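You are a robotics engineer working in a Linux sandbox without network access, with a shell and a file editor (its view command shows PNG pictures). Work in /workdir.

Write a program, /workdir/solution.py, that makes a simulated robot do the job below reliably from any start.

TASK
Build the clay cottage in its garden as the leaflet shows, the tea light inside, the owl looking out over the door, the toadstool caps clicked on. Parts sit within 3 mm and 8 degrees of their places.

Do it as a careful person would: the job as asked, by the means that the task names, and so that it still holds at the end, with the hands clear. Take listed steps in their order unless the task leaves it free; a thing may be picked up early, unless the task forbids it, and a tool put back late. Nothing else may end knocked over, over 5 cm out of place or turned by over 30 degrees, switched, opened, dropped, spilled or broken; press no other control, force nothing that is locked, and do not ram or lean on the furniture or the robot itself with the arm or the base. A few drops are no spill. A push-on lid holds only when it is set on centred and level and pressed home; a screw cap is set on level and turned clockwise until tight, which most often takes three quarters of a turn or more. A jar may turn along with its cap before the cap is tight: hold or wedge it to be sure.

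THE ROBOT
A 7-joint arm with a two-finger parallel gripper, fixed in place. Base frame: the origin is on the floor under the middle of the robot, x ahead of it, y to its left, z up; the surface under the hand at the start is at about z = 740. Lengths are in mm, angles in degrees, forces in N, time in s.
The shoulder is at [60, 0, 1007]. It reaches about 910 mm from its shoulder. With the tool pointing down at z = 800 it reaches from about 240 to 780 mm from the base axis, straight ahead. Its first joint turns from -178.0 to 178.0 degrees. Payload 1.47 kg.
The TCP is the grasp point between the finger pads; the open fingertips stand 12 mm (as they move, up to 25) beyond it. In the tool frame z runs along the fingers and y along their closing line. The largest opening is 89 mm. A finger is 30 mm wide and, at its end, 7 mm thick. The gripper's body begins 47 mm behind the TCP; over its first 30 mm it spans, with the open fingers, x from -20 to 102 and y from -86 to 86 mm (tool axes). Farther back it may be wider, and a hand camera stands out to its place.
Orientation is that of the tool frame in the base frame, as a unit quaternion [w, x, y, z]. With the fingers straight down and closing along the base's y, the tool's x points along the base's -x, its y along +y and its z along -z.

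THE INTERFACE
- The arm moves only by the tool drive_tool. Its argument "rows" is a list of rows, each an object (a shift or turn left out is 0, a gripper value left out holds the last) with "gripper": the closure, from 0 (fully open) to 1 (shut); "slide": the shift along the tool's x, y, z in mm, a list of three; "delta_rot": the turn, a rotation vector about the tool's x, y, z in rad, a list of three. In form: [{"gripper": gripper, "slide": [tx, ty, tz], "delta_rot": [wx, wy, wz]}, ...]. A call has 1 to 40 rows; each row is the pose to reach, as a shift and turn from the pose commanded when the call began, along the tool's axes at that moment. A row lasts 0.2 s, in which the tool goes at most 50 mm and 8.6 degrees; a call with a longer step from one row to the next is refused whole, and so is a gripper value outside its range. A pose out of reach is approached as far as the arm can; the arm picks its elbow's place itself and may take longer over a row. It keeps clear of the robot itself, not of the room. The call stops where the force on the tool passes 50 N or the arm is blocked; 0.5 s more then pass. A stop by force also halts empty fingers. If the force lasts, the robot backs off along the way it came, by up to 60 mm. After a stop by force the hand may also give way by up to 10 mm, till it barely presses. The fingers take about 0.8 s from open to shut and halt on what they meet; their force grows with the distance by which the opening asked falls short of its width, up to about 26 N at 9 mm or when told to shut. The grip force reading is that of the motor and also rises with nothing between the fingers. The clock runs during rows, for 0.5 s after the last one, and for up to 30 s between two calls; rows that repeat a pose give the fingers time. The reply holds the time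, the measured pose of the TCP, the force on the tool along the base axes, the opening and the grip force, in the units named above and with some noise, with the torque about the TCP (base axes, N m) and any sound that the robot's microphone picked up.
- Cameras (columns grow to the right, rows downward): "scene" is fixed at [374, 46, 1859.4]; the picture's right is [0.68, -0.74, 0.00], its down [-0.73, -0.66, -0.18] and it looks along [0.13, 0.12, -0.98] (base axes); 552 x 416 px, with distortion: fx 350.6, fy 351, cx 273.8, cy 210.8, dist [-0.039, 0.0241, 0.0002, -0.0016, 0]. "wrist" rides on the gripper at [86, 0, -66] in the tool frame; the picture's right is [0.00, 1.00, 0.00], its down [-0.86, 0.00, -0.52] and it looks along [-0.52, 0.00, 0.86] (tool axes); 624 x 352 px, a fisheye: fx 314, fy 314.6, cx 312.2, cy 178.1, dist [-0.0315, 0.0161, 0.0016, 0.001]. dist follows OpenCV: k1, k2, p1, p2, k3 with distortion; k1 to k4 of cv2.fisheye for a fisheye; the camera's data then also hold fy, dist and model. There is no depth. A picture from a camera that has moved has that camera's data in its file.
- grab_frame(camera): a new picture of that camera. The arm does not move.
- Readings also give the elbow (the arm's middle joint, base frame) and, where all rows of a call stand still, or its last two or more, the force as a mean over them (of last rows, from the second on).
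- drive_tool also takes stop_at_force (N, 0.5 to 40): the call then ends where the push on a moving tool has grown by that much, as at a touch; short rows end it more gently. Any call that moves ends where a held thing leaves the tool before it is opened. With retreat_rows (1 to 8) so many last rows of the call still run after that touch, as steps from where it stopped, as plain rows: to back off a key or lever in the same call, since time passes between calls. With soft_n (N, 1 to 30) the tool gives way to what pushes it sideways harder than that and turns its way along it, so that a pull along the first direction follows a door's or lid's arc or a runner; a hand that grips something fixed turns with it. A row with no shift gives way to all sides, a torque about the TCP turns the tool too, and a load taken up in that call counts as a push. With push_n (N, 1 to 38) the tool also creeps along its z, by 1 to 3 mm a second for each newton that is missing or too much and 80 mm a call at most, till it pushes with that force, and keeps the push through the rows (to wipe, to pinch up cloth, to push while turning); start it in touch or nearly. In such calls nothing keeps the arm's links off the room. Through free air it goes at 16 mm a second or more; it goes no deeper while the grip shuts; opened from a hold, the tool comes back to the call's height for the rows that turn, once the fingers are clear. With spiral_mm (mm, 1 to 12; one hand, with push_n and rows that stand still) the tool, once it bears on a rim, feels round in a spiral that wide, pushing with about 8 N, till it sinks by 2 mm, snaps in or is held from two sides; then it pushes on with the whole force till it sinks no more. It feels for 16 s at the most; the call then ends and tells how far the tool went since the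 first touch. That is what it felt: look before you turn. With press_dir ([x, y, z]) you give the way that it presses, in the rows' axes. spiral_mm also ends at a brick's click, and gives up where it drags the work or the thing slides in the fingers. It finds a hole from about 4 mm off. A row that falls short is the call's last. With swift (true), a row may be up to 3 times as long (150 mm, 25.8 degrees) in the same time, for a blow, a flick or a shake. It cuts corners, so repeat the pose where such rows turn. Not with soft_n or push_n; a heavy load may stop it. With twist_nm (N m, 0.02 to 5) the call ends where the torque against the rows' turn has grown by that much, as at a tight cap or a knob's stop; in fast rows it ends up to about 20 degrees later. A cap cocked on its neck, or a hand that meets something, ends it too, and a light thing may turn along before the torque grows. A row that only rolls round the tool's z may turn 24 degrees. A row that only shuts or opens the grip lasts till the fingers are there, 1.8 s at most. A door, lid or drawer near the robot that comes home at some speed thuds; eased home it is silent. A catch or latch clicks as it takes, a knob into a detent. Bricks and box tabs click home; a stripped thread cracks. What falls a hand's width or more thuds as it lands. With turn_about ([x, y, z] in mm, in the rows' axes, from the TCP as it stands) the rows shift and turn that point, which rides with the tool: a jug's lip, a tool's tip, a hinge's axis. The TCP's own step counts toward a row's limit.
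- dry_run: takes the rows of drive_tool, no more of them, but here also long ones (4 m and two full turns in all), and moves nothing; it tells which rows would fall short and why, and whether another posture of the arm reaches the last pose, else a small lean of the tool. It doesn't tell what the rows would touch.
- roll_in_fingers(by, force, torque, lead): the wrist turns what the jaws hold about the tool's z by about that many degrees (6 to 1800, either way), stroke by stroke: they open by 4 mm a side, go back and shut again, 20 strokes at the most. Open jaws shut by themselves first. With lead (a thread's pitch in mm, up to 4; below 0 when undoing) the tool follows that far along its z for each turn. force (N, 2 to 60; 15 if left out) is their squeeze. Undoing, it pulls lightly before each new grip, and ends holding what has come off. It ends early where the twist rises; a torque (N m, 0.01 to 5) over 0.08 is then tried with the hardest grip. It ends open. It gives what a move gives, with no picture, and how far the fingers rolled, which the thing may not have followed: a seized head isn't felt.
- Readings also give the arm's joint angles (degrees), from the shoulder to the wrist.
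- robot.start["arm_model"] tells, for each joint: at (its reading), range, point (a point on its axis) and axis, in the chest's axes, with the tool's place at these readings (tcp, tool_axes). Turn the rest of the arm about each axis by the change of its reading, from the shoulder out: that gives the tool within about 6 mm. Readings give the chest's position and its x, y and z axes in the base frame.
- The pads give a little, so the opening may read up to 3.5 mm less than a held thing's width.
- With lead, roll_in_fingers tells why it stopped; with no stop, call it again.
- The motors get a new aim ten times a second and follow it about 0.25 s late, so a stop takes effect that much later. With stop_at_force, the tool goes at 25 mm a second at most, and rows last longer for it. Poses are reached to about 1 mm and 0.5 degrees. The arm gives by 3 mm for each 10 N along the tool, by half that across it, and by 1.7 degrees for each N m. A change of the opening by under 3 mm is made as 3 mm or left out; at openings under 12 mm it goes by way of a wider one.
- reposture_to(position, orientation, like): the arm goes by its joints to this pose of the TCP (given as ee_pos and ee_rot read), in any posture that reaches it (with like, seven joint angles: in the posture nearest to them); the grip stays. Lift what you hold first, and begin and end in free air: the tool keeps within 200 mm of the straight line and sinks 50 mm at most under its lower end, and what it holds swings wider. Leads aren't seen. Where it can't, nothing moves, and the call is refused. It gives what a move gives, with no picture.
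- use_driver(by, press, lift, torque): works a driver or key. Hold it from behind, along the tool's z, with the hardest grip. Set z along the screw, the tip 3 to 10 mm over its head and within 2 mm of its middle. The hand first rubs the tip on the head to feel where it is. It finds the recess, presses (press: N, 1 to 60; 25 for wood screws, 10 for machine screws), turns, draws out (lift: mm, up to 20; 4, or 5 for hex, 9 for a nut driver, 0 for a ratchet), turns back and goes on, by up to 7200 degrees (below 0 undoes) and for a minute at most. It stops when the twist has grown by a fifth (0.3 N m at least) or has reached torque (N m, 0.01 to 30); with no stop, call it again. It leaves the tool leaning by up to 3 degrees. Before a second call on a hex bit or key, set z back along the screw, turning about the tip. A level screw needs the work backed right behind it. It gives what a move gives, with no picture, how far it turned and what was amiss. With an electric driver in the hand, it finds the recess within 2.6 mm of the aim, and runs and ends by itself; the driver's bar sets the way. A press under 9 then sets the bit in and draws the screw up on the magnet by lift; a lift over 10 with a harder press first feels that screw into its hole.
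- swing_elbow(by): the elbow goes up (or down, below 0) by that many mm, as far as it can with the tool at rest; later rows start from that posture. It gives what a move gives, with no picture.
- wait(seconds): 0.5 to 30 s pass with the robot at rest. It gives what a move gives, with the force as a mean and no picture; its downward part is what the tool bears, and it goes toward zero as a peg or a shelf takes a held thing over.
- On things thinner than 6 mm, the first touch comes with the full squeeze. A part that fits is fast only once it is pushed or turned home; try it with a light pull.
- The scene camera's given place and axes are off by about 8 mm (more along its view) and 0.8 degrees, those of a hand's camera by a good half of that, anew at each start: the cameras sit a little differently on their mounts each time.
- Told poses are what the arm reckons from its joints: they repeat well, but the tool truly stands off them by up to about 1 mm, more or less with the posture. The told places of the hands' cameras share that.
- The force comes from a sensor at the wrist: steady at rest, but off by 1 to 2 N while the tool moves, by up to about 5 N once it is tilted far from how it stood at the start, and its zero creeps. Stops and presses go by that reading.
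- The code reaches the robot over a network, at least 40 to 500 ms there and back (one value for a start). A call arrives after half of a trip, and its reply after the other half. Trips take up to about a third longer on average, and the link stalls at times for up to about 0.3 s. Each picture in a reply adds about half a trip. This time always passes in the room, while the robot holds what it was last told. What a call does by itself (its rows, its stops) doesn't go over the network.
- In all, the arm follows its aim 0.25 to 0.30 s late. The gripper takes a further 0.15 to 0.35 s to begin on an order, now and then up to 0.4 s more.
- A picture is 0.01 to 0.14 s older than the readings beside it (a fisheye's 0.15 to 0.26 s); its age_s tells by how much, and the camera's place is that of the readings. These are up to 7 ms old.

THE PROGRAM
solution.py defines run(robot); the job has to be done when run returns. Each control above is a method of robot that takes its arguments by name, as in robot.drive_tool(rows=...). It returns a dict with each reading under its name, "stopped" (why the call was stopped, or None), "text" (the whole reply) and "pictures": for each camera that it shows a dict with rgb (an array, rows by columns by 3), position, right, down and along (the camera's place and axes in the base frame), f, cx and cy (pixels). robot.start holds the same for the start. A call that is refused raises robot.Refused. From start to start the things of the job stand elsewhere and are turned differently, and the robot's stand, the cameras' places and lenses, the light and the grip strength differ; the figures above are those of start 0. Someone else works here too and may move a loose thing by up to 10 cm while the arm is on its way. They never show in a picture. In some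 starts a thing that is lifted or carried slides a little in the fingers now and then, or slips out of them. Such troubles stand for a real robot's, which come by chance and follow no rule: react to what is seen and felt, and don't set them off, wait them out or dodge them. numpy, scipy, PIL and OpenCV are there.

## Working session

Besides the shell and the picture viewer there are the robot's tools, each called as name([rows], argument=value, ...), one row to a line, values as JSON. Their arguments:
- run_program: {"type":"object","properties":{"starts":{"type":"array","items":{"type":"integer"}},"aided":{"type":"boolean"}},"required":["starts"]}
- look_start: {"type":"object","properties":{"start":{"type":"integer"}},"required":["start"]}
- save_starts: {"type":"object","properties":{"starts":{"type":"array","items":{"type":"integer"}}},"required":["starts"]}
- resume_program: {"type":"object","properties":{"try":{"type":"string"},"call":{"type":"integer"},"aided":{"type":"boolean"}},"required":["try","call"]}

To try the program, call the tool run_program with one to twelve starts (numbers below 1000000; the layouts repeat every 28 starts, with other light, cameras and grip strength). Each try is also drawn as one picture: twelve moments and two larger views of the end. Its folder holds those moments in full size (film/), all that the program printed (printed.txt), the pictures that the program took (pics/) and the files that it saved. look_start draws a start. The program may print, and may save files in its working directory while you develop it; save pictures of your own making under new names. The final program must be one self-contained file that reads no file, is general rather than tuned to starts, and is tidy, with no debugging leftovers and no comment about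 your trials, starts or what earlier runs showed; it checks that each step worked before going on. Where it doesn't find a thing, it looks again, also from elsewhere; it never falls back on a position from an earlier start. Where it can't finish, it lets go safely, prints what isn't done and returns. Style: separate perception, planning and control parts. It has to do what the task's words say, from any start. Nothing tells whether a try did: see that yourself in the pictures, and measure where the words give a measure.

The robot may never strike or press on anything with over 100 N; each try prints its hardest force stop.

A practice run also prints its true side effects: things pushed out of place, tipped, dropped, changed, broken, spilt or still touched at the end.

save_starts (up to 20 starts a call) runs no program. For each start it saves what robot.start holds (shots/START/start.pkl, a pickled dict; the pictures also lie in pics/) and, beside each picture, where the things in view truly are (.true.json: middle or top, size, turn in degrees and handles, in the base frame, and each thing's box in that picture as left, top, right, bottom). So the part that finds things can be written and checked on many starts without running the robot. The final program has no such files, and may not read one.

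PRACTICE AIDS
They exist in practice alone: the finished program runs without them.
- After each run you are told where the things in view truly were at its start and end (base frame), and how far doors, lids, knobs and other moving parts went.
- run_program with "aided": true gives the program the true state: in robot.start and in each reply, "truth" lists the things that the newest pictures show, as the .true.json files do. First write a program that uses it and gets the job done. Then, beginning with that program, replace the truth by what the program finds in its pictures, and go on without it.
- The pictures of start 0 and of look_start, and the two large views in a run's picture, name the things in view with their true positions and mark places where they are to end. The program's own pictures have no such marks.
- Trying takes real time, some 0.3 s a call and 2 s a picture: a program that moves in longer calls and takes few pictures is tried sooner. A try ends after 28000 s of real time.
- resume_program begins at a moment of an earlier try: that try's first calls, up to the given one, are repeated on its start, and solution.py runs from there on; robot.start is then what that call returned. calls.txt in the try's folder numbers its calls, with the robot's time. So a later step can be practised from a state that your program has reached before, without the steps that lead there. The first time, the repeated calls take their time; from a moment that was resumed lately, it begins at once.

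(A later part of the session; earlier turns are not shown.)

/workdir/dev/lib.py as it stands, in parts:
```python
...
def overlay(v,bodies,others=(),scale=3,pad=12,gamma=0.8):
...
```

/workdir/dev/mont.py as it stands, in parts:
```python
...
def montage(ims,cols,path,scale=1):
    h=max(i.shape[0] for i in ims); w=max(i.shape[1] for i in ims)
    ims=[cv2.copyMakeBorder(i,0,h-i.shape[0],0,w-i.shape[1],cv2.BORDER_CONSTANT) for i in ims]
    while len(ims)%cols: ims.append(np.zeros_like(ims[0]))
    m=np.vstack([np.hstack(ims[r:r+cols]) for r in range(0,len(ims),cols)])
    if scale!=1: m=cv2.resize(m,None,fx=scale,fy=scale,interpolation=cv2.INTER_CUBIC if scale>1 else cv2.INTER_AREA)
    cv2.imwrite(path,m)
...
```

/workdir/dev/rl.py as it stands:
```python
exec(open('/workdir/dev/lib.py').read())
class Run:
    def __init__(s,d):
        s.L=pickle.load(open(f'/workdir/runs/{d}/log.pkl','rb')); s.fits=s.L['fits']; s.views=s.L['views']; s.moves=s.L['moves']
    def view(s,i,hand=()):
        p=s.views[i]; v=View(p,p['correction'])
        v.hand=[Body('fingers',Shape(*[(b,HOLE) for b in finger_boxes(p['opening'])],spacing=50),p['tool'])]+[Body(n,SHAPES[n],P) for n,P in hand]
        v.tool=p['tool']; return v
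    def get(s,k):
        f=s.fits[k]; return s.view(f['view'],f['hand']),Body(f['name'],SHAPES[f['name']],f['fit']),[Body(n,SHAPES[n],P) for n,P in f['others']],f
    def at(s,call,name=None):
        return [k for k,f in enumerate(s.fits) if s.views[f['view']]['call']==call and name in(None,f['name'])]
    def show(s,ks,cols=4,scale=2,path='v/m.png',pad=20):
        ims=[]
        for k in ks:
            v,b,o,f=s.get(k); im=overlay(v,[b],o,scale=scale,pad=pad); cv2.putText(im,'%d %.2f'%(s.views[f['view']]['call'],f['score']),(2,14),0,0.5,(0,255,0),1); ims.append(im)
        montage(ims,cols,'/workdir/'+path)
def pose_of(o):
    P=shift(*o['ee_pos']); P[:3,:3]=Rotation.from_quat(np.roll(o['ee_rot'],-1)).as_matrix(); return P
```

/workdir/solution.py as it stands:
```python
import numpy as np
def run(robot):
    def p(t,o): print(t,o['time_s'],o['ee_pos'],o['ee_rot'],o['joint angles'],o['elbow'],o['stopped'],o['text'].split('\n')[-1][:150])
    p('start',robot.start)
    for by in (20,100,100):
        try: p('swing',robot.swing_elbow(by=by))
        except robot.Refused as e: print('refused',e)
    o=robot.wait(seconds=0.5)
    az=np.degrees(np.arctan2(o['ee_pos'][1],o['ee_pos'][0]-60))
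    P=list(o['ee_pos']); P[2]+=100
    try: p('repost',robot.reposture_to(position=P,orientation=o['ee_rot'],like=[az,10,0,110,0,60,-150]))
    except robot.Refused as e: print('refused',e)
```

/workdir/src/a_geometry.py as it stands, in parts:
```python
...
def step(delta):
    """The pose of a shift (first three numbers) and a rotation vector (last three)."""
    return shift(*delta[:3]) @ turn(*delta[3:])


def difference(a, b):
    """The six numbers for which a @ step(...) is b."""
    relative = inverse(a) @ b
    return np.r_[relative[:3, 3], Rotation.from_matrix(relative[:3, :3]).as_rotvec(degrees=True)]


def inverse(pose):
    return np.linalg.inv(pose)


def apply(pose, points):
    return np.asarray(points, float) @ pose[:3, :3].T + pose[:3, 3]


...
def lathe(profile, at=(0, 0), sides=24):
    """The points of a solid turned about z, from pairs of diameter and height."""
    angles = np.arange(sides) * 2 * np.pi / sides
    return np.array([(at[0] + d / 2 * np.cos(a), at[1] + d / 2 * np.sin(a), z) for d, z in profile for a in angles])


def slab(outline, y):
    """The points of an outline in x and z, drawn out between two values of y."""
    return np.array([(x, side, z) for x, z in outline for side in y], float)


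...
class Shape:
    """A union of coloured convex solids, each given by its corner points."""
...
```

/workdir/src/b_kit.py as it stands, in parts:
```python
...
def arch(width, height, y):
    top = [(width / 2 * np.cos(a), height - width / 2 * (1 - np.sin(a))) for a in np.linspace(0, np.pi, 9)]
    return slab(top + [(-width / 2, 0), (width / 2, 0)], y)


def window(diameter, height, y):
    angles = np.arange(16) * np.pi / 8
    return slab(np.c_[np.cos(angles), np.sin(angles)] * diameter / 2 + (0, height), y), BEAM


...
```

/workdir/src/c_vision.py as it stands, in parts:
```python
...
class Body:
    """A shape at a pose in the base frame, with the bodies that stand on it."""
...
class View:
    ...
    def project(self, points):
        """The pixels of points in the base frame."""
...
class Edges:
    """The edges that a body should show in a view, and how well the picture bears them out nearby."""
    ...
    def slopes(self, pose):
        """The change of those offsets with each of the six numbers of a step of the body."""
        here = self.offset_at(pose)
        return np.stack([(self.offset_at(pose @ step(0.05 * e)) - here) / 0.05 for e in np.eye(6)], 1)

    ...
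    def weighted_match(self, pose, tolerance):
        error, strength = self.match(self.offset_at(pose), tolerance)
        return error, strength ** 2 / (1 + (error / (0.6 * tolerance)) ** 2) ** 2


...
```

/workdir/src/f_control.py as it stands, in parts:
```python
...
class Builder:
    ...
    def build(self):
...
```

resume_program(try="010_start7", call=453)

```text
start 7: the program ran to its end; ended at 1111 s after 5 calls; force stops 0; side effects: none; picture: runs/011_start7/film.png
truly, at the start (base frame, mm): garden plate middle [478.0, 277.0, 780.0], turned -153.0 degrees; electric tea light middle [397.0, 61.0, 758.0], turned -124.0 degrees; cottage door middle [199.0, 263.0, 773.0], turned -38.0 degrees; doorway gable middle [295.0, 388.0, 802.0], turned -38.0 degrees; cottage side wall middle [230.0, 304.0, 782.0], turned -38.0 degrees; window gable middle [327.0, 430.0, 802.0], turned -38.0 degrees; cottage side wall middle [262.0, 345.0, 782.0], turned -38.0 degrees; cottage roof middle [714.0, 171.0, 783.0], turned -65.0 degrees; chimney middle [782.0, -99.0, 759.0], turned -14.0 degrees; chimney pot middle [333.0, 95.0, 748.0], turned 43.0 degrees; little owl middle [654.0, -139.0, 759.0], turned 100.0 degrees; large fir tier middle [94.0, 452.0, 750.0], turned -165.0 degrees; medium fir tier middle [334.0, 674.0, 750.0], turned 83.0 degrees; small fir tier middle [425.0, 547.0, 757.0], turned 76.0 degrees; picket fence middle [514.0, -23.0, 759.0], turned -52.0 degrees; picket fence middle [583.0, 50.0, 759.0], turned 71.0 degrees
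truly, at the end (base frame, mm): garden plate middle [478.0, 277.0, 780.0], turned -153.0 degrees; doorway gable middle [509.0, 310.0, 800.0], turned -153.0 degrees; window gable middle [544.0, 239.0, 800.0], turned 27.0 degrees; cottage side wall middle [491.0, 256.0, 780.0], turned -63.0 degrees; cottage roof middle [526.0, 275.0, 841.0], turned 27.0 degrees; chimney middle [542.0, 243.0, 894.0], turned 27.0 degrees; chimney pot middle [541.0, 242.0, 913.0], turned 49.0 degrees; little owl middle [511.0, 307.0, 894.0], turned -153.0 degrees; large fir tier middle [432.0, 207.0, 780.0], turned -18.0 degrees; medium fir tier middle [334.0, 674.0, 750.0], turned 83.0 degrees; small fir tier middle [425.0, 547.0, 757.0], turned 76.0 degrees; picket fence middle [514.0, -23.0, 759.0], turned -52.0 degrees; picket fence middle [583.0, 50.0, 759.0], turned 71.0 degrees; toadstool cap middle [735.0, 39.0, 749.0], turned -40.0 degrees; toadstool cap middle [305.0, 172.0, 749.0], turned -51.0 degrees; slab holder middle [262.0, 345.0, 747.0], turned -38.0 degrees
start 1102.3 [429.2, 196.2, 856.1] [0.002, 0.195, 0.981, 0.004] [121.6, -51.2, -85.5, 132.8, -57.4, 67.1, -88.0] [222.8, -165.1, 1194.0] None chest axes: [[1.0, 0.0, 0.0001], [0.0, 1.0, 0.0], [-0.0001, 0.0, 1.0]]
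swing 1103.6 [429.5, 196.0, 856.1] [0.002, 0.196, 0.981, 0.004] [120.8, -45.1, -86.6, 133.4, -52.7, 62.4, -91.0] [210.0, -149.0, 1216.0] None chest axes: [[1.0, 0.0, 0.0], [0.0, 1.0, 0.0], [0.0, 0.0, 1.0]]
swing 1105.2 [429.4, 196.3, 856.4] [0.002, 0.197, 0.98, 0.004] [116.7, -13.0, -88.2, 137.0, -18.5, 44.4, -115.5] [136.0, -34.1, 1293.0] None chest axes: [[1.0, 0.0, 0.0], [0.0, 1.0, 0.0], [0.0, 0.0, 1.0]]
swing 1106.5 [429.1, 196.6, 856.4] [0.002, 0.197, 0.98, 0.004] [113.7, -5.8, -85.6, 137.4, -8.3, 42.8, -123.1] [118.2, -2.1, 1299.0] None chest axes: [[1.0, 0.0, 0.0], [0.0, 1.0, 0.0], [0.0, 0.0, 1.0]]
repost 1110.8 [429.2, 196.4, 956.7] [0.002, 0.197, 0.98, 0.004] [20.6, -9.4, 7.0, 128.9, 1.5, 60.0, -130.6] [60.9, 7.0, 1305.0] None chest axes: [[1.0, 0.0, 0.0], [0.0, 1.0, 0.0], [0.0, 0.0, 1.0]]
```

```bash
cd /workdir && cat > dev/mod2.py <<'E'
exec(open('/workdir/dev/rl.py').read())
from scipy.spatial import cKDTree
R=Run('010_start7')
REF=[f for f in R.fits if f['name']=='plate'][0]['fit']
def views_of(name,which=0):
    """extra views after placing: [(view, others)], pose"""
    out=[]; idx=[k for k,f in enumerate(R.fits) if f['name']==name and tuple(f['sigmas'])==(2,2,0.2,0.02,0.02,1)][6*which:6*which+6]
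    for k in idx:
        v,b,o,f=R.get(k); pf=R.fits[k-1]; assert pf['name']=='plate'
        pl=[x for x in o if x.name=='plate'][0]
        v.pose=pl.pose@inverse(pf['fit'])@v.pose
        out.append((v,o)); pose=f['pose']
    return out,pose
def bary(solids,spacing=2.0):
    out=[];off=0
    for pts,_ in solids:
        h=ConvexHull(pts); n=h.equations[:,:3]
        for f,c in enumerate(h.simplices):
            for k,o in enumerate(h.neighbors[f]):
                if o>f and n[f]@n[o]<0.9999:
                    ia,ib=np.delete(c,k); cnt=max(1,round(np.linalg.norm(pts[ia]-pts[ib])/spacing))
                    out+=[(ia+off,ib+off,(i+.5)/cnt) for i in range(cnt)]
        off+=len(pts)
    return np.array(out)
def fit_shape(build,par,name,fixed=(),sig=(2,2,.01,.01,.01,1),tols=(2.5,2,1.5,1.5,1,1,1),which=0,scale=3,show=True):
    V,pose=views_of(name,which); prior=pose.copy(); free=[k for k in par if k not in fixed]; par=dict(par); nf=len(free)
    for tol in tols:
        sol=build(**par); sh=Shape(*sol); B=bary(sol); tree=cKDTree(sh.points)
        ia,ib,t=B[:,0].astype(int),B[:,1].astype(int),B[:,2:]; dP=[]
        for k in free:
            q=dict(par); q[k]+=0.05; c=np.vstack([p for p,_ in build(**q)])-sh.corners; dP.append(c[ia]*(1-t)+c[ib]*t)
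        s=np.r_[np.ones(nf)*2,sig]; N=np.diag(1/s**2); b=np.zeros(nf+6); res=[]; b[nf:]+=difference(pose,prior)/np.array(sig)**2
        for v,o in V:
            e=Edges(v,Body('',sh,pose),o,8,pose,most=2000)
            if not len(e): continue
            er,w=e.weighted_match(pose,tol); J=np.zeros((len(e),nf+6)); idx=tree.query(e.points)[1]
            for k in range(nf): J[:,k]=((v.project(apply(pose,e.points+dP[k][idx]))-e.pixels)*e.normals).sum(1)/0.05
            J[:,nf:]=e.slopes(pose); N+=J.T@(J*w[:,None]); b+=J.T@(w*er); res.append((np.sqrt((w*er**2).sum()/w.sum()),np.mean(abs(er)<.8)))
        d=np.linalg.solve(N,b)
        for k,n in enumerate(free): par[n]+=d[k]
        pose=pose@step(d[nf:])
    sd=np.sqrt(np.diag(np.linalg.inv(N)))*0.5
    print(name,{k:round(float(par[k]),1) for k in par},' weak:',[k for i,k in enumerate(free) if sd[i]>0.25],'rms,share',np.mean(res,0),difference(prior,pose))
    sh=Shape(*build(**par),spacing=1.5)
    return [overlay(v,[Body('',sh,pose)],o,scale=scale) for v,o in V]
E
cat > dev/m2a.py <<'E'
exec(open('/workdir/dev/mod2.py').read())
ims=[]
def tl(d,h,f1,f2,z2,f3,z3,top): return [(lathe([(d,0),(d,h)],sides=32),WHITE),(lathe([(f1,h),(f2,z2),(f3,z3),(1,top)],sides=12),AMBER)]
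ims+=fit_shape(tl,dict(d=37,h=18.8,f1=4.5,f2=8.7,z2=25,f3=6,z3=30.5,top=36),'tea light',scale=2)
def tier(d0,d1,h1,d2,h,b): return [(lathe([(d0,0),(d1,h1),(d2,h)],sides=32),FIR),(lathe([(b,h-1),(b,h+.05)],sides=16),HOLE)]
ims+=fit_shape(tier,dict(d0=52.5,d1=54,h1=9,d2=18,h=20,b=6.8),'large tier',scale=1.6)
ims+=fit_shape(tier,dict(d0=43,d1=44,h1=9,d2=18,h=20,b=6.8),'medium tier',scale=2)
def st(d0,d1,h1,d2,h): return [(lathe([(d0,0),(d1,h1),(d2,h)],sides=32),FIR)]
ims+=fit_shape(st,dict(d0=31.5,d1=32,h1=10,d2=2,h=33.8),'small tier',scale=2.4)
def pot(d0,d1,h,b): return [(lathe([(d0,0),(d1,h)],sides=32),CLAY),(lathe([(b,h-1),(b,h+.05)],sides=16),HOLE)]
ims+=fit_shape(pot,dict(d0=15.8,d1=15.8,h=16,b=6.8),'chimney pot',scale=4)
def cap(d,h,a,b,c,top): return [(lathe([(d,0),(d,h),(a,11),(b,13.8),(c,16),(2,top)],sides=32),RED)]
ims+=fit_shape(cap,dict(d=29.6,h=8,a=27.6,b=23,c=16,top=17.5),'cap')
montage(ims,6,'/workdir/v/m.png')
E
python3 dev/m2a.py; python3 - <<'E'
exec(open('/workdir/dev/rl.py').read())
R=Run('010_start7')
print([o['text'] for c,n,k,o in R.moves if c==694][0][-400:])
E
```

```text
tea light {'d': 37.1, 'h': 19.4, 'f1': 3.7, 'f2': 8.3, 'z2': 24.4, 'f3': 7.5, 'z3': 29.4, 'top': 36.4}  weak: ['z3'] rms,share [0.18 0.98] [-0.12  0.11 -0.    0.    0.    0.  ]
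large tier {'d0': 53.9, 'd1': 54.2, 'h1': 9.3, 'd2': 18.0, 'h': 20.4, 'b': 7.5}  weak: ['d2'] rms,share [0.2  0.91] [-0.3   0.    0.    0.    0.   -0.04]
medium tier {'d0': 43.0, 'd1': 44.1, 'h1': 9.5, 'd2': 18.0, 'h': 20.7, 'b': 7.5}  weak: ['d2'] rms,share [0.24 0.82] [ 0.    0.28  0.    0.   -0.   -0.02]
small tier {'d0': 31.3, 'd1': 32.2, 'h1': 10.8, 'd2': 2.2, 'h': 34.7}  weak: [] rms,share [0.36 0.74] [-0.14  0.44  0.    0.    0.    0.02]
chimney pot {'d0': 15.1, 'd1': 15.9, 'h': 16.5, 'b': 7.1}  weak: [] rms,share [0.49 0.41] [-0.03 -0.57  0.    0.    0.   -0.01]
cap {'d': 29.8, 'h': 9.1, 'a': 29.2, 'b': 22.9, 'c': 16.0, 'top': 17.5}  weak: ['h', 'b', 'c', 'top'] rms,share [0.27 0.84] [-0.22 -0.08 -0.   -0.   -0.   -0.06]
_force: 28.0
joint angles: [175.9, -2.2, -139.0, 127.2, -1.2, 50.9, 174.9]
elbow: [113.1, 30.9, 1298.1]
out of reach, approached as far as the arm can: row 1 (row 1: joint 1, 7 at its end (1 is at the shoulder); short by 8.0 mm and 1.0 degrees)
joints allow a turn about the tool's z of: [0.0, -350.0]
chest position: [0.0, 0.2, 1007.1]
chest axes: [[1.0, 0.0, 0.0], [0.0, 1.0, 0.0], [0.0, 0.0, 1.0]]
```

View /workdir/v/m.png

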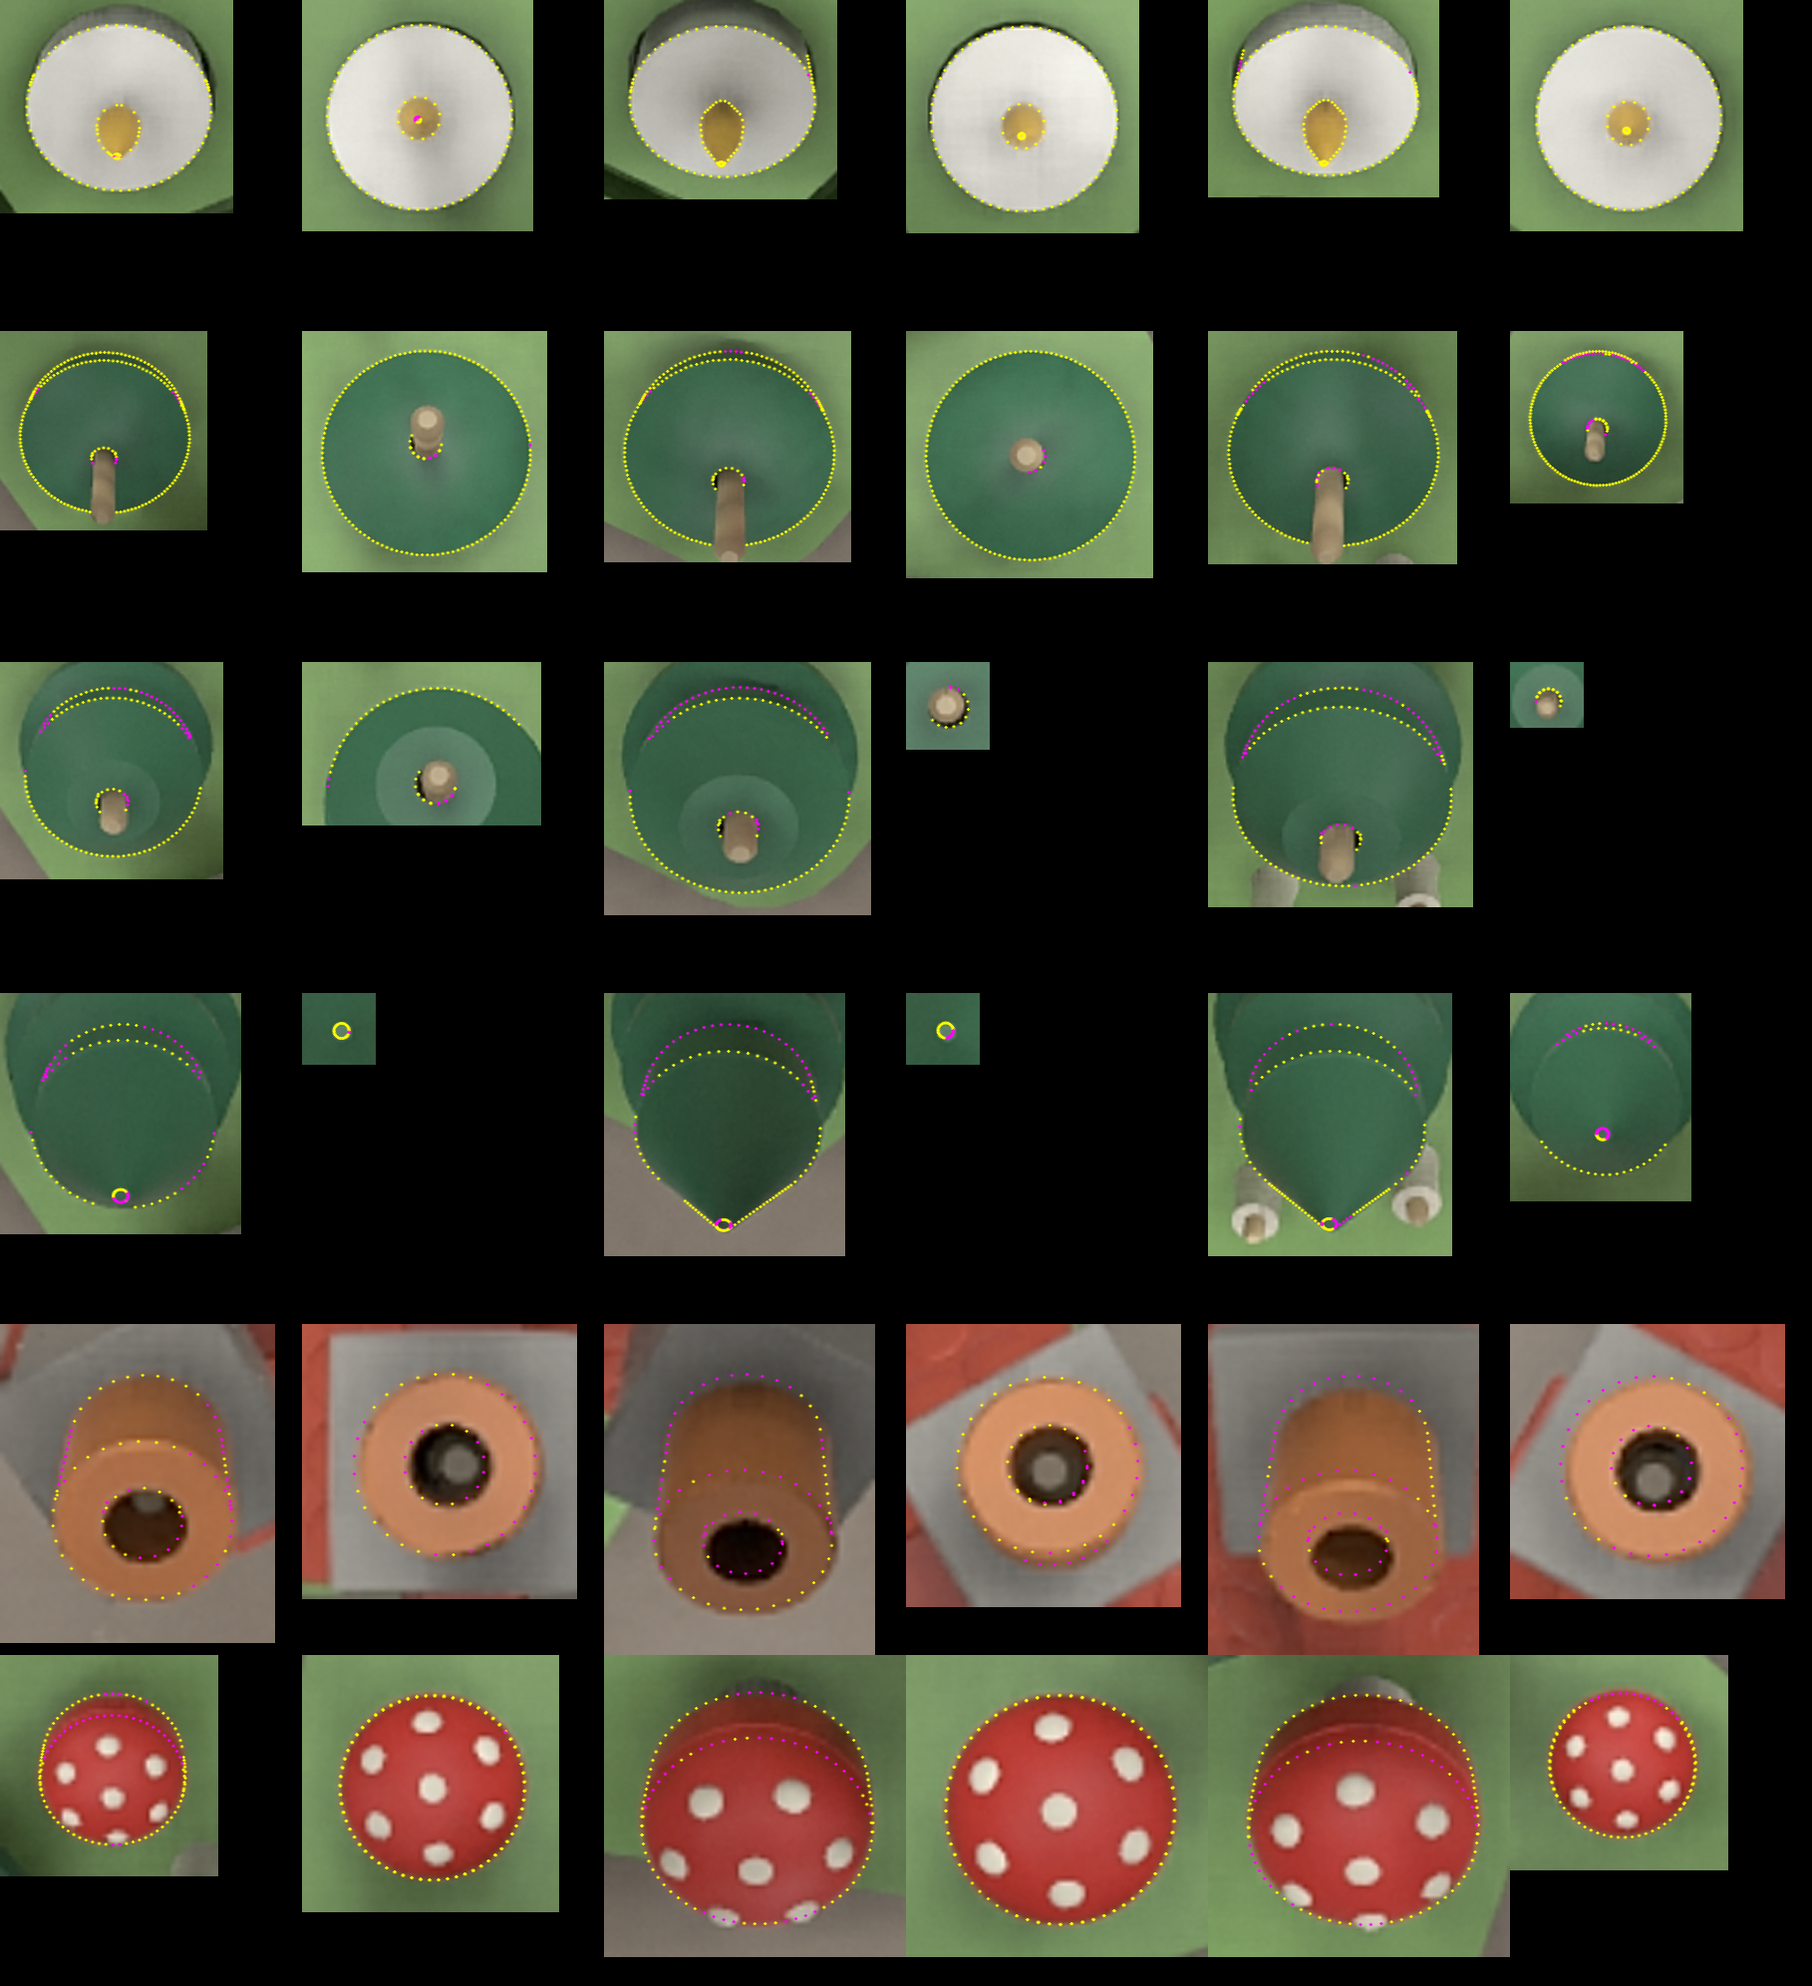

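```bash
cd /workdir && cat > dev/m2b.py <<'E'
exec(open('/workdir/dev/mod2.py').read())
ims=[]
def roof(hw,L,t0,t1,rise,rw,rl,rt,pw,pt,po,bi,bo,b0):
    def layer(side,low,high,y): return slab([(side*hw,low),(side*hw,high),(0,low+rise),(0,high+rise)],y)
    S=[(box(rw,rl,(57,rt)),TILE)]
    for s in(-1,1):
        S+=[(layer(s,t0,t1,(-L,L)),TILE),(box(pw,pw,(rt,pt))+(0,s*po,0),DOWEL)]
        S+=[(layer(s,b0,t0,(e*bi,e*bo)),BEAM) for e in(-1,1)]
    return S
ims+=fit_shape(roof,dict(hw=62,L=54.5,t0=8,t1=14.4,rise=49.6,rw=15.6,rl=109,rt=76,pw=7.2,pt=85.3,po=36,bi=47.6,bo=54.5,b0=0),'roof',scale=1.2)
def ch(w,h,W,H,p,pt): return [(box(w,w,(0,h)),STONE),(box(W,W,(h,H)),STONE),(lathe([(p,H),(p,pt-1.5),(3.5,pt)],(0,0),12),DOWEL)]
ims+=fit_shape(ch,dict(w=22.2,h=26,W=26,H=29.6,p=6,pt=39),'chimney',scale=2.2)
def fe(L,W,h,pw,pt,sh,top,pitch,r0,r1,rt):
    picket=slab([(-pw,h),(pw,h),(pw,sh),(0,top),(-pw,sh)],(-pt,pt))
    return [(box(L,W,(0,h)),WHITE),(box(48,rt,(r0,r1)),WHITE)]+[(picket+(pitch*k,0,0),WHITE) for k in range(-2,3)]
ims+=fit_shape(fe,dict(L=62,W=14,h=10.3,pw=4.6,pt=2.9,sh=35.6,top=41.7,pitch=12,r0=16,r1=23,rt=4.5),'fence',scale=1.8)
def ga(hw,sh,top,f,b,r1,r2,r3,r4,rd,r5,r6,wd,wh):
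    S=[(slab([(-hw,0),(hw,0),(hw,sh),(0,top),(-hw,sh)],(-f,b)),CREAM)]
    for s in(-1,1): S+=[(box((s*a,s*c),(0,rd),(r5,r6)),CREAM) for a,c in((r1,r2),(r3,r4))]
    return S+[window(wd,wh,(-f-.1,0))]
ims+=fit_shape(ga,dict(hw=50,sh=72,top=112,f=4.5,b=4.5,r1=31,r2=35,r3=45.2,r4=49.6,rd=9.3,r5=11.5,r6=67.8,wd=28.4,wh=44),'window gable',scale=1.3,fixed=('b',))
def wa(L,t,h,wd,wh): return [(box(L,t,(0,h)),CREAM),window(wd,wh,(-t/2-.1,t/2+.1))]
ims+=fit_shape(wa,dict(L=73.6,t=9,h=72,wd=28.4,wh=44),'side wall',scale=1.5)
def do(w,h,t): return [(arch(w,h,(-t,t)),BLUE)]
fit_shape(do,dict(w=28,h=54,t=6.5),'door')
V,p=views_of('owl'); ims+=[overlay(v,[Body('',SHAPES['owl'],p)],o,scale=2.6) for v,o in V]
montage(ims,6,'/workdir/v/m.png')
E
python3 dev/m2b.py
```

```text
roof {'hw': 62.0, 'L': 54.4, 't0': 9.2, 't1': 15.5, 'rise': 49.4, 'rw': 15.2, 'rl': 108.8, 'rt': 76.5, 'pw': 7.5, 'pt': 85.8, 'po': 36.0, 'bi': 48.4, 'bo': 54.4, 'b0': 1.4}  weak: ['bi'] rms,share [0.25 0.82] [ 0.12 -0.43 -0.    0.    0.    0.09]
chimney {'w': 22.0, 'h': 26.6, 'W': 25.7, 'H': 30.9, 'p': 6.0, 'pt': 39.9}  weak: ['h'] rms,share [0.49 0.5 ] [-0.14 -0.24 -0.   -0.   -0.   -0.35]
fence {'L': 61.8, 'W': 13.9, 'h': 11.1, 'pw': 4.7, 'pt': 2.9, 'sh': 36.2, 'top': 42.1, 'pitch': 12.0, 'r0': 16.2, 'r1': 23.9, 'rt': 4.7}  weak: ['r0'] rms,share [0.24 0.67] [-0.   -0.43  0.   -0.    0.   -0.  ]
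window gable {'hw': 50.0, 'sh': 72.4, 'top': 112.3, 'f': 4.4, 'b': 4.5, 'r1': 30.6, 'r2': 34.9, 'r3': 45.2, 'r4': 49.2, 'rd': 9.3, 'r5': 12.3, 'r6': 68.4, 'wd': 30.3, 'wh': 48.2}  weak: ['r5'] rms,share [0.35 0.64] [ 0.11  0.16  0.    0.   -0.    0.1 ]
side wall {'L': 73.1, 't': 8.8, 'h': 72.3, 'wd': 29.1, 'wh': 43.8}  weak: [] rms,share [0.31 0.87] [ 0.05 -0.12  0.   -0.    0.    0.03]
door {'w': 27.9, 'h': 54.6, 't': 6.5}  weak: [] rms,share [0.27 0.93] [-0.01 -0.01 -0.   -0.   -0.   -0.05]
```

View /workdir/v/m.png

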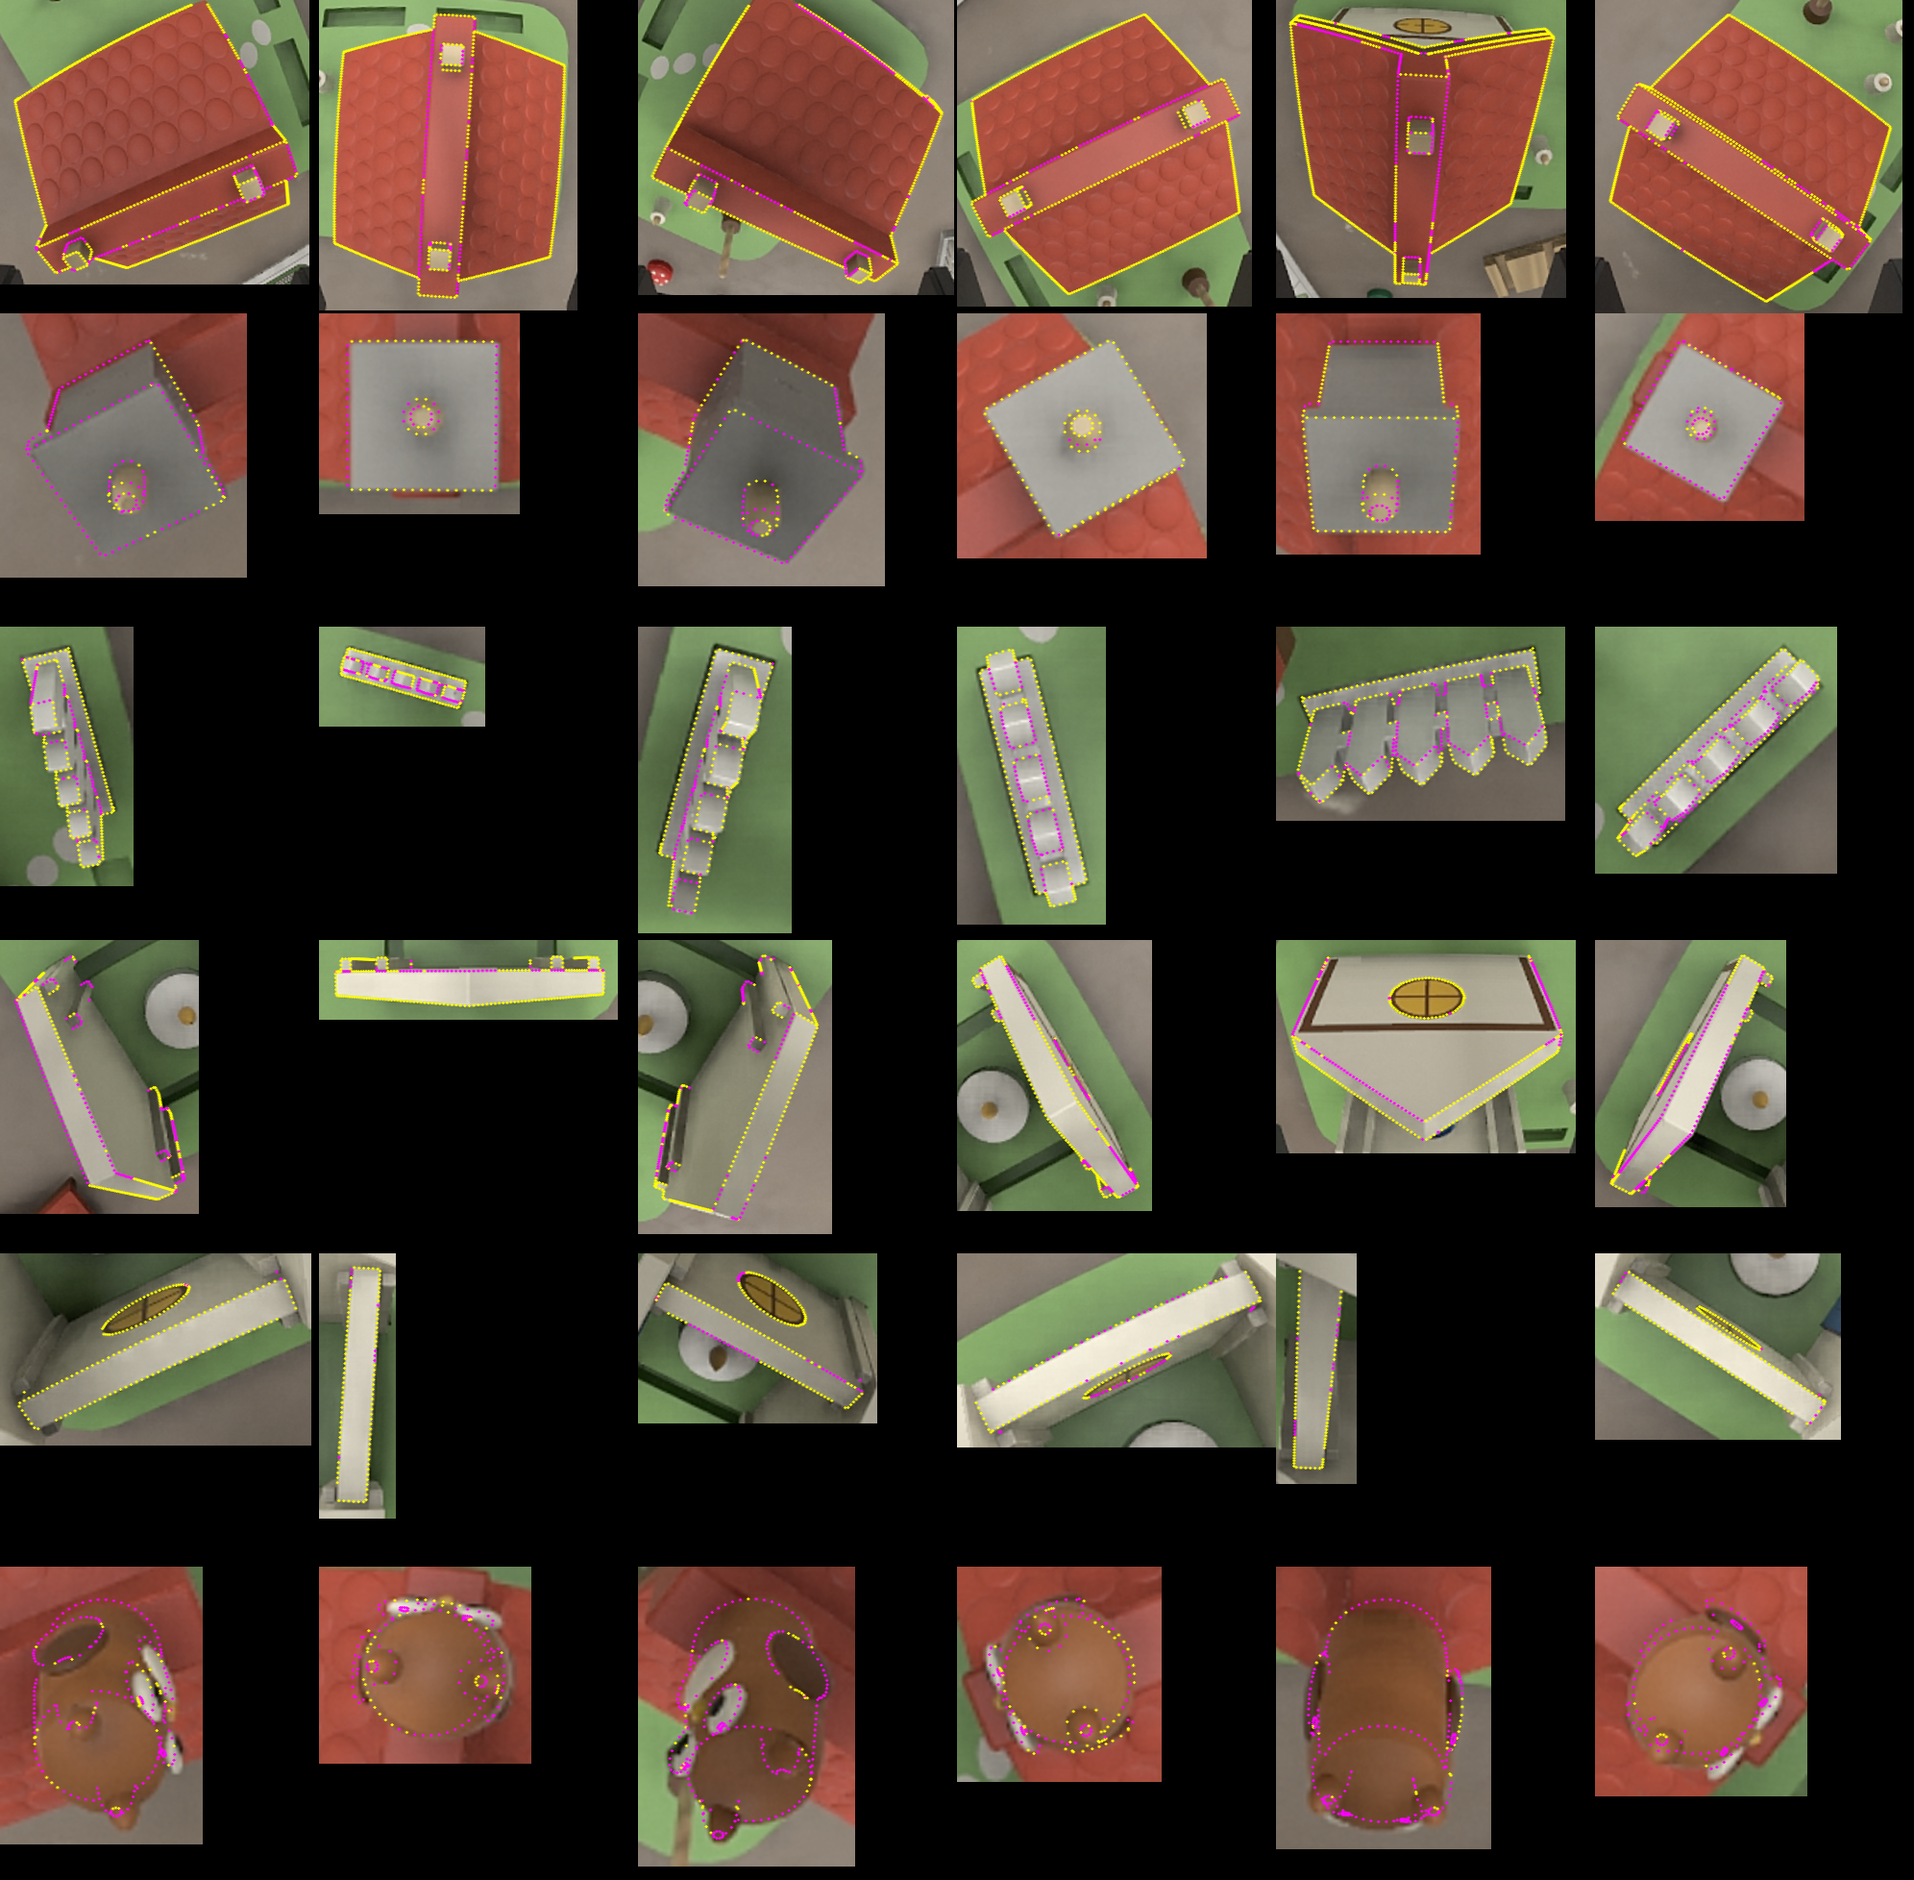

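```bash
cd /workdir && ls -la . src dev && wc -l src/*.py && cat dev/mk.sh dev/hook.py
```

```text
.:
total 40
drwxr-xr-x  9 agent agent 4096 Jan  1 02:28 .
drwxr-xr-x 22 root  root  4096 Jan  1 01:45 ..
drwxr-xr-x  2 agent agent 4096 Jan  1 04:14 dev
drwxr-xr-x  2 agent agent 4096 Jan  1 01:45 pics
drwxr-xr-x 14 agent agent 4096 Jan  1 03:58 runs
drwxr-xr-x 30 agent agent 4096 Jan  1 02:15 shots
-rw-r--r--  1 agent agent  612 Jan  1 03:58 solution.py
drwxr-xr-x  2 agent agent 4096 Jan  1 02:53 src
drwxr-xr-x  3 agent agent 4096 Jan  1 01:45 start0
drwxr-xr-x  2 agent agent 4096 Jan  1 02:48 v

dev:
total 156
drwxr-xr-x 2 agent agent 4096 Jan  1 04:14 .
drwxr-xr-x 9 agent agent 4096 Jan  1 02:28 ..
-rw-r--r-- 1 agent agent 2506 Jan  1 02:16 base.py
-rw-r--r-- 1 agent agent 2590 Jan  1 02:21 base2.py
-rw-r--r-- 1 agent agent 1515 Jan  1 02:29 cal5.pkl
-rw-r--r-- 1 agent agent  978 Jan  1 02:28 cam_tmp.py
-rw-r--r-- 1 agent agent 1732 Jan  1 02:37 col.py
-rw-r--r-- 1 agent agent 1155 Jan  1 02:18 ex1.py
-rw-r--r-- 1 agent agent 1968 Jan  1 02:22 ex2.py
-rw-r--r-- 1 agent agent  860 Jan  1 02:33 ex3.py
-rw-r--r-- 1 agent agent  549 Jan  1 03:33 extra.py
-rw-r--r-- 1 agent agent 1969 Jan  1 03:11 hook.py
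-rw-r--r-- 1 agent agent 1654 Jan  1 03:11 lib.py
-rw-r--r-- 1 agent agent 1123 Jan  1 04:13 m2a.py
-rw-r--r-- 1 agent agent 1901 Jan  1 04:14 m2b.py
-rw-r--r-- 1 agent agent  913 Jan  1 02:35 m_fing.py
-rw-r--r-- 1 agent agent 2344 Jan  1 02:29 m_plate.py
-rw-r--r-- 1 agent agent 1963 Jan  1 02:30 m_rack.py
-rw-r--r-- 1 agent agent 4016 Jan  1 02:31 m_small.py
-rw-r--r-- 1 agent agent 2778 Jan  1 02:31 m_small2.py
-rwxr-xr-x 1 agent agent  131 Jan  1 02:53 mk.sh
-rw-r--r-- 1 agent agent 4312 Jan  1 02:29 mod.py
-rw-r--r-- 1 agent agent 2675 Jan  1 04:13 mod2.py
-rw-r--r-- 1 agent agent  855 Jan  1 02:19 mont.py
-rw-r--r-- 1 agent agent  314 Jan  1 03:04 q1.py
-rw-r--r-- 1 agent agent  310 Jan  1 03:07 q2.py
-rw-r--r-- 1 agent agent  266 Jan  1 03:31 q3.py
-rw-r--r-- 1 agent agent 1403 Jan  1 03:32 q4.py
-rw-r--r-- 1 agent agent  340 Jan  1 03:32 q5.py
-rw-r--r-- 1 agent agent  797 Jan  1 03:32 q6.py
-rw-r--r-- 1 agent agent  471 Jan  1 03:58 q7.py
-rw-r--r-- 1 agent agent 1199 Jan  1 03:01 rl.py
-rw-r--r-- 1 agent agent  940 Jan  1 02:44 t2.py
-rw-r--r-- 1 agent agent 1018 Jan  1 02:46 t3.py
-rw-r--r-- 1 agent agent  408 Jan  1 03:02 t4.py
-rw-r--r-- 1 agent agent 2032 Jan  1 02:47 t_find.py
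-rw-r--r-- 1 agent agent 2066 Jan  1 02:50 t_find2.py
-rw-r--r-- 1 agent agent 1364 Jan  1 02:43 t_plan.py

src:
total 88
drwxr-xr-x 2 agent agent  4096 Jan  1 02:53 .
drwxr-xr-x 9 agent agent  4096 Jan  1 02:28 ..
-rw-r--r-- 1 agent agent  5872 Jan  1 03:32 a_geometry.py
-rw-r--r-- 1 agent agent  9217 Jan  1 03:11 b_kit.py
-rw-r--r-- 1 agent agent 14855 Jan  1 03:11 c_vision.py
-rw-r--r-- 1 agent agent 10978 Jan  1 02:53 d_search.py
-rw-r--r-- 1 agent agent 13639 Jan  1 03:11 e_planning.py
-rw-r--r-- 1 agent agent 13309 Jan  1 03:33 f_control.py
  156 src/a_geometry.py
  195 src/b_kit.py
  284 src/c_vision.py
  211 src/d_search.py
  270 src/e_planning.py
  277 src/f_control.py
 1393 total
#!/bin/bash
cd /workdir && cat src/*.py dev/hook.py > solution.py && python3 -c "import ast;ast.parse(open('solution.py').read())"


# ---- development hooks (not part of the final program)
import pickle as _pickle, time as _time, traceback as _tb
np.set_printoptions(precision=2, suppress=True, linewidth=200)
_LOG = {"views": [], "fits": [], "moves": []}
_OUT = open("notes.txt", "w")
_STATE = {"calls": 0, "t": 0}
def note(*a):
    print("[%d]" % _STATE["calls"], *a, file=_OUT, flush=True)
class _Spy:
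    def __init__(self, robot):
        self._r = robot; self.start = robot.start; self.Refused = robot.Refused
    def __getattr__(self, name):
        f = getattr(self._r, name)
        def call(**k):
            o = f(**k); _STATE["calls"] += 1
            if name == "grab_frame":
                _LOG["views"].append(dict(o["pictures"]["wrist"], truth=o.get("truth"), call=_STATE["calls"]))
            else:
                _LOG["moves"].append((_STATE["calls"], name, k, {x: y for x, y in o.items() if x not in ("pictures", "truth")}))
            return o
        return call
_fit_body = fit_body
_view = Camera.view
def _v(self):
    v = _view(self); v.index = len(_LOG["views"]) - 1
    _LOG["views"][-1].update(opening=self.arm.opening, tool=self.arm.pose.copy(), correction=self.correction.copy()); return v
Camera.view = _v
def fit_body(views, body, others, sigmas, spans=None, frame=None):
    f = _fit_body(views, body, others, sigmas, spans, frame)
    if len(views) == 1:
        _LOG["fits"].append(dict(view=views[0].index, name=body.name, pose=body.pose, others=[(o.name, o.pose) for o in others],
                                 hand=[(o.name, o.pose) for o in views[0].hand[1:]], sigmas=sigmas, spans=spans, frame=frame, fit=f.pose, score=f.score, count=f.count))
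    return f
_run = run
def run(robot):
    t = _time.process_time()
    try:
        _run(_Spy(robot))
    except Exception:
        note(_tb.format_exc()); print(_tb.format_exc()[-600:])
    finally:
        note("cpu %.0f s" % (_time.process_time() - t))
        _pickle.dump(_LOG, open("log.pkl", "wb"))
```

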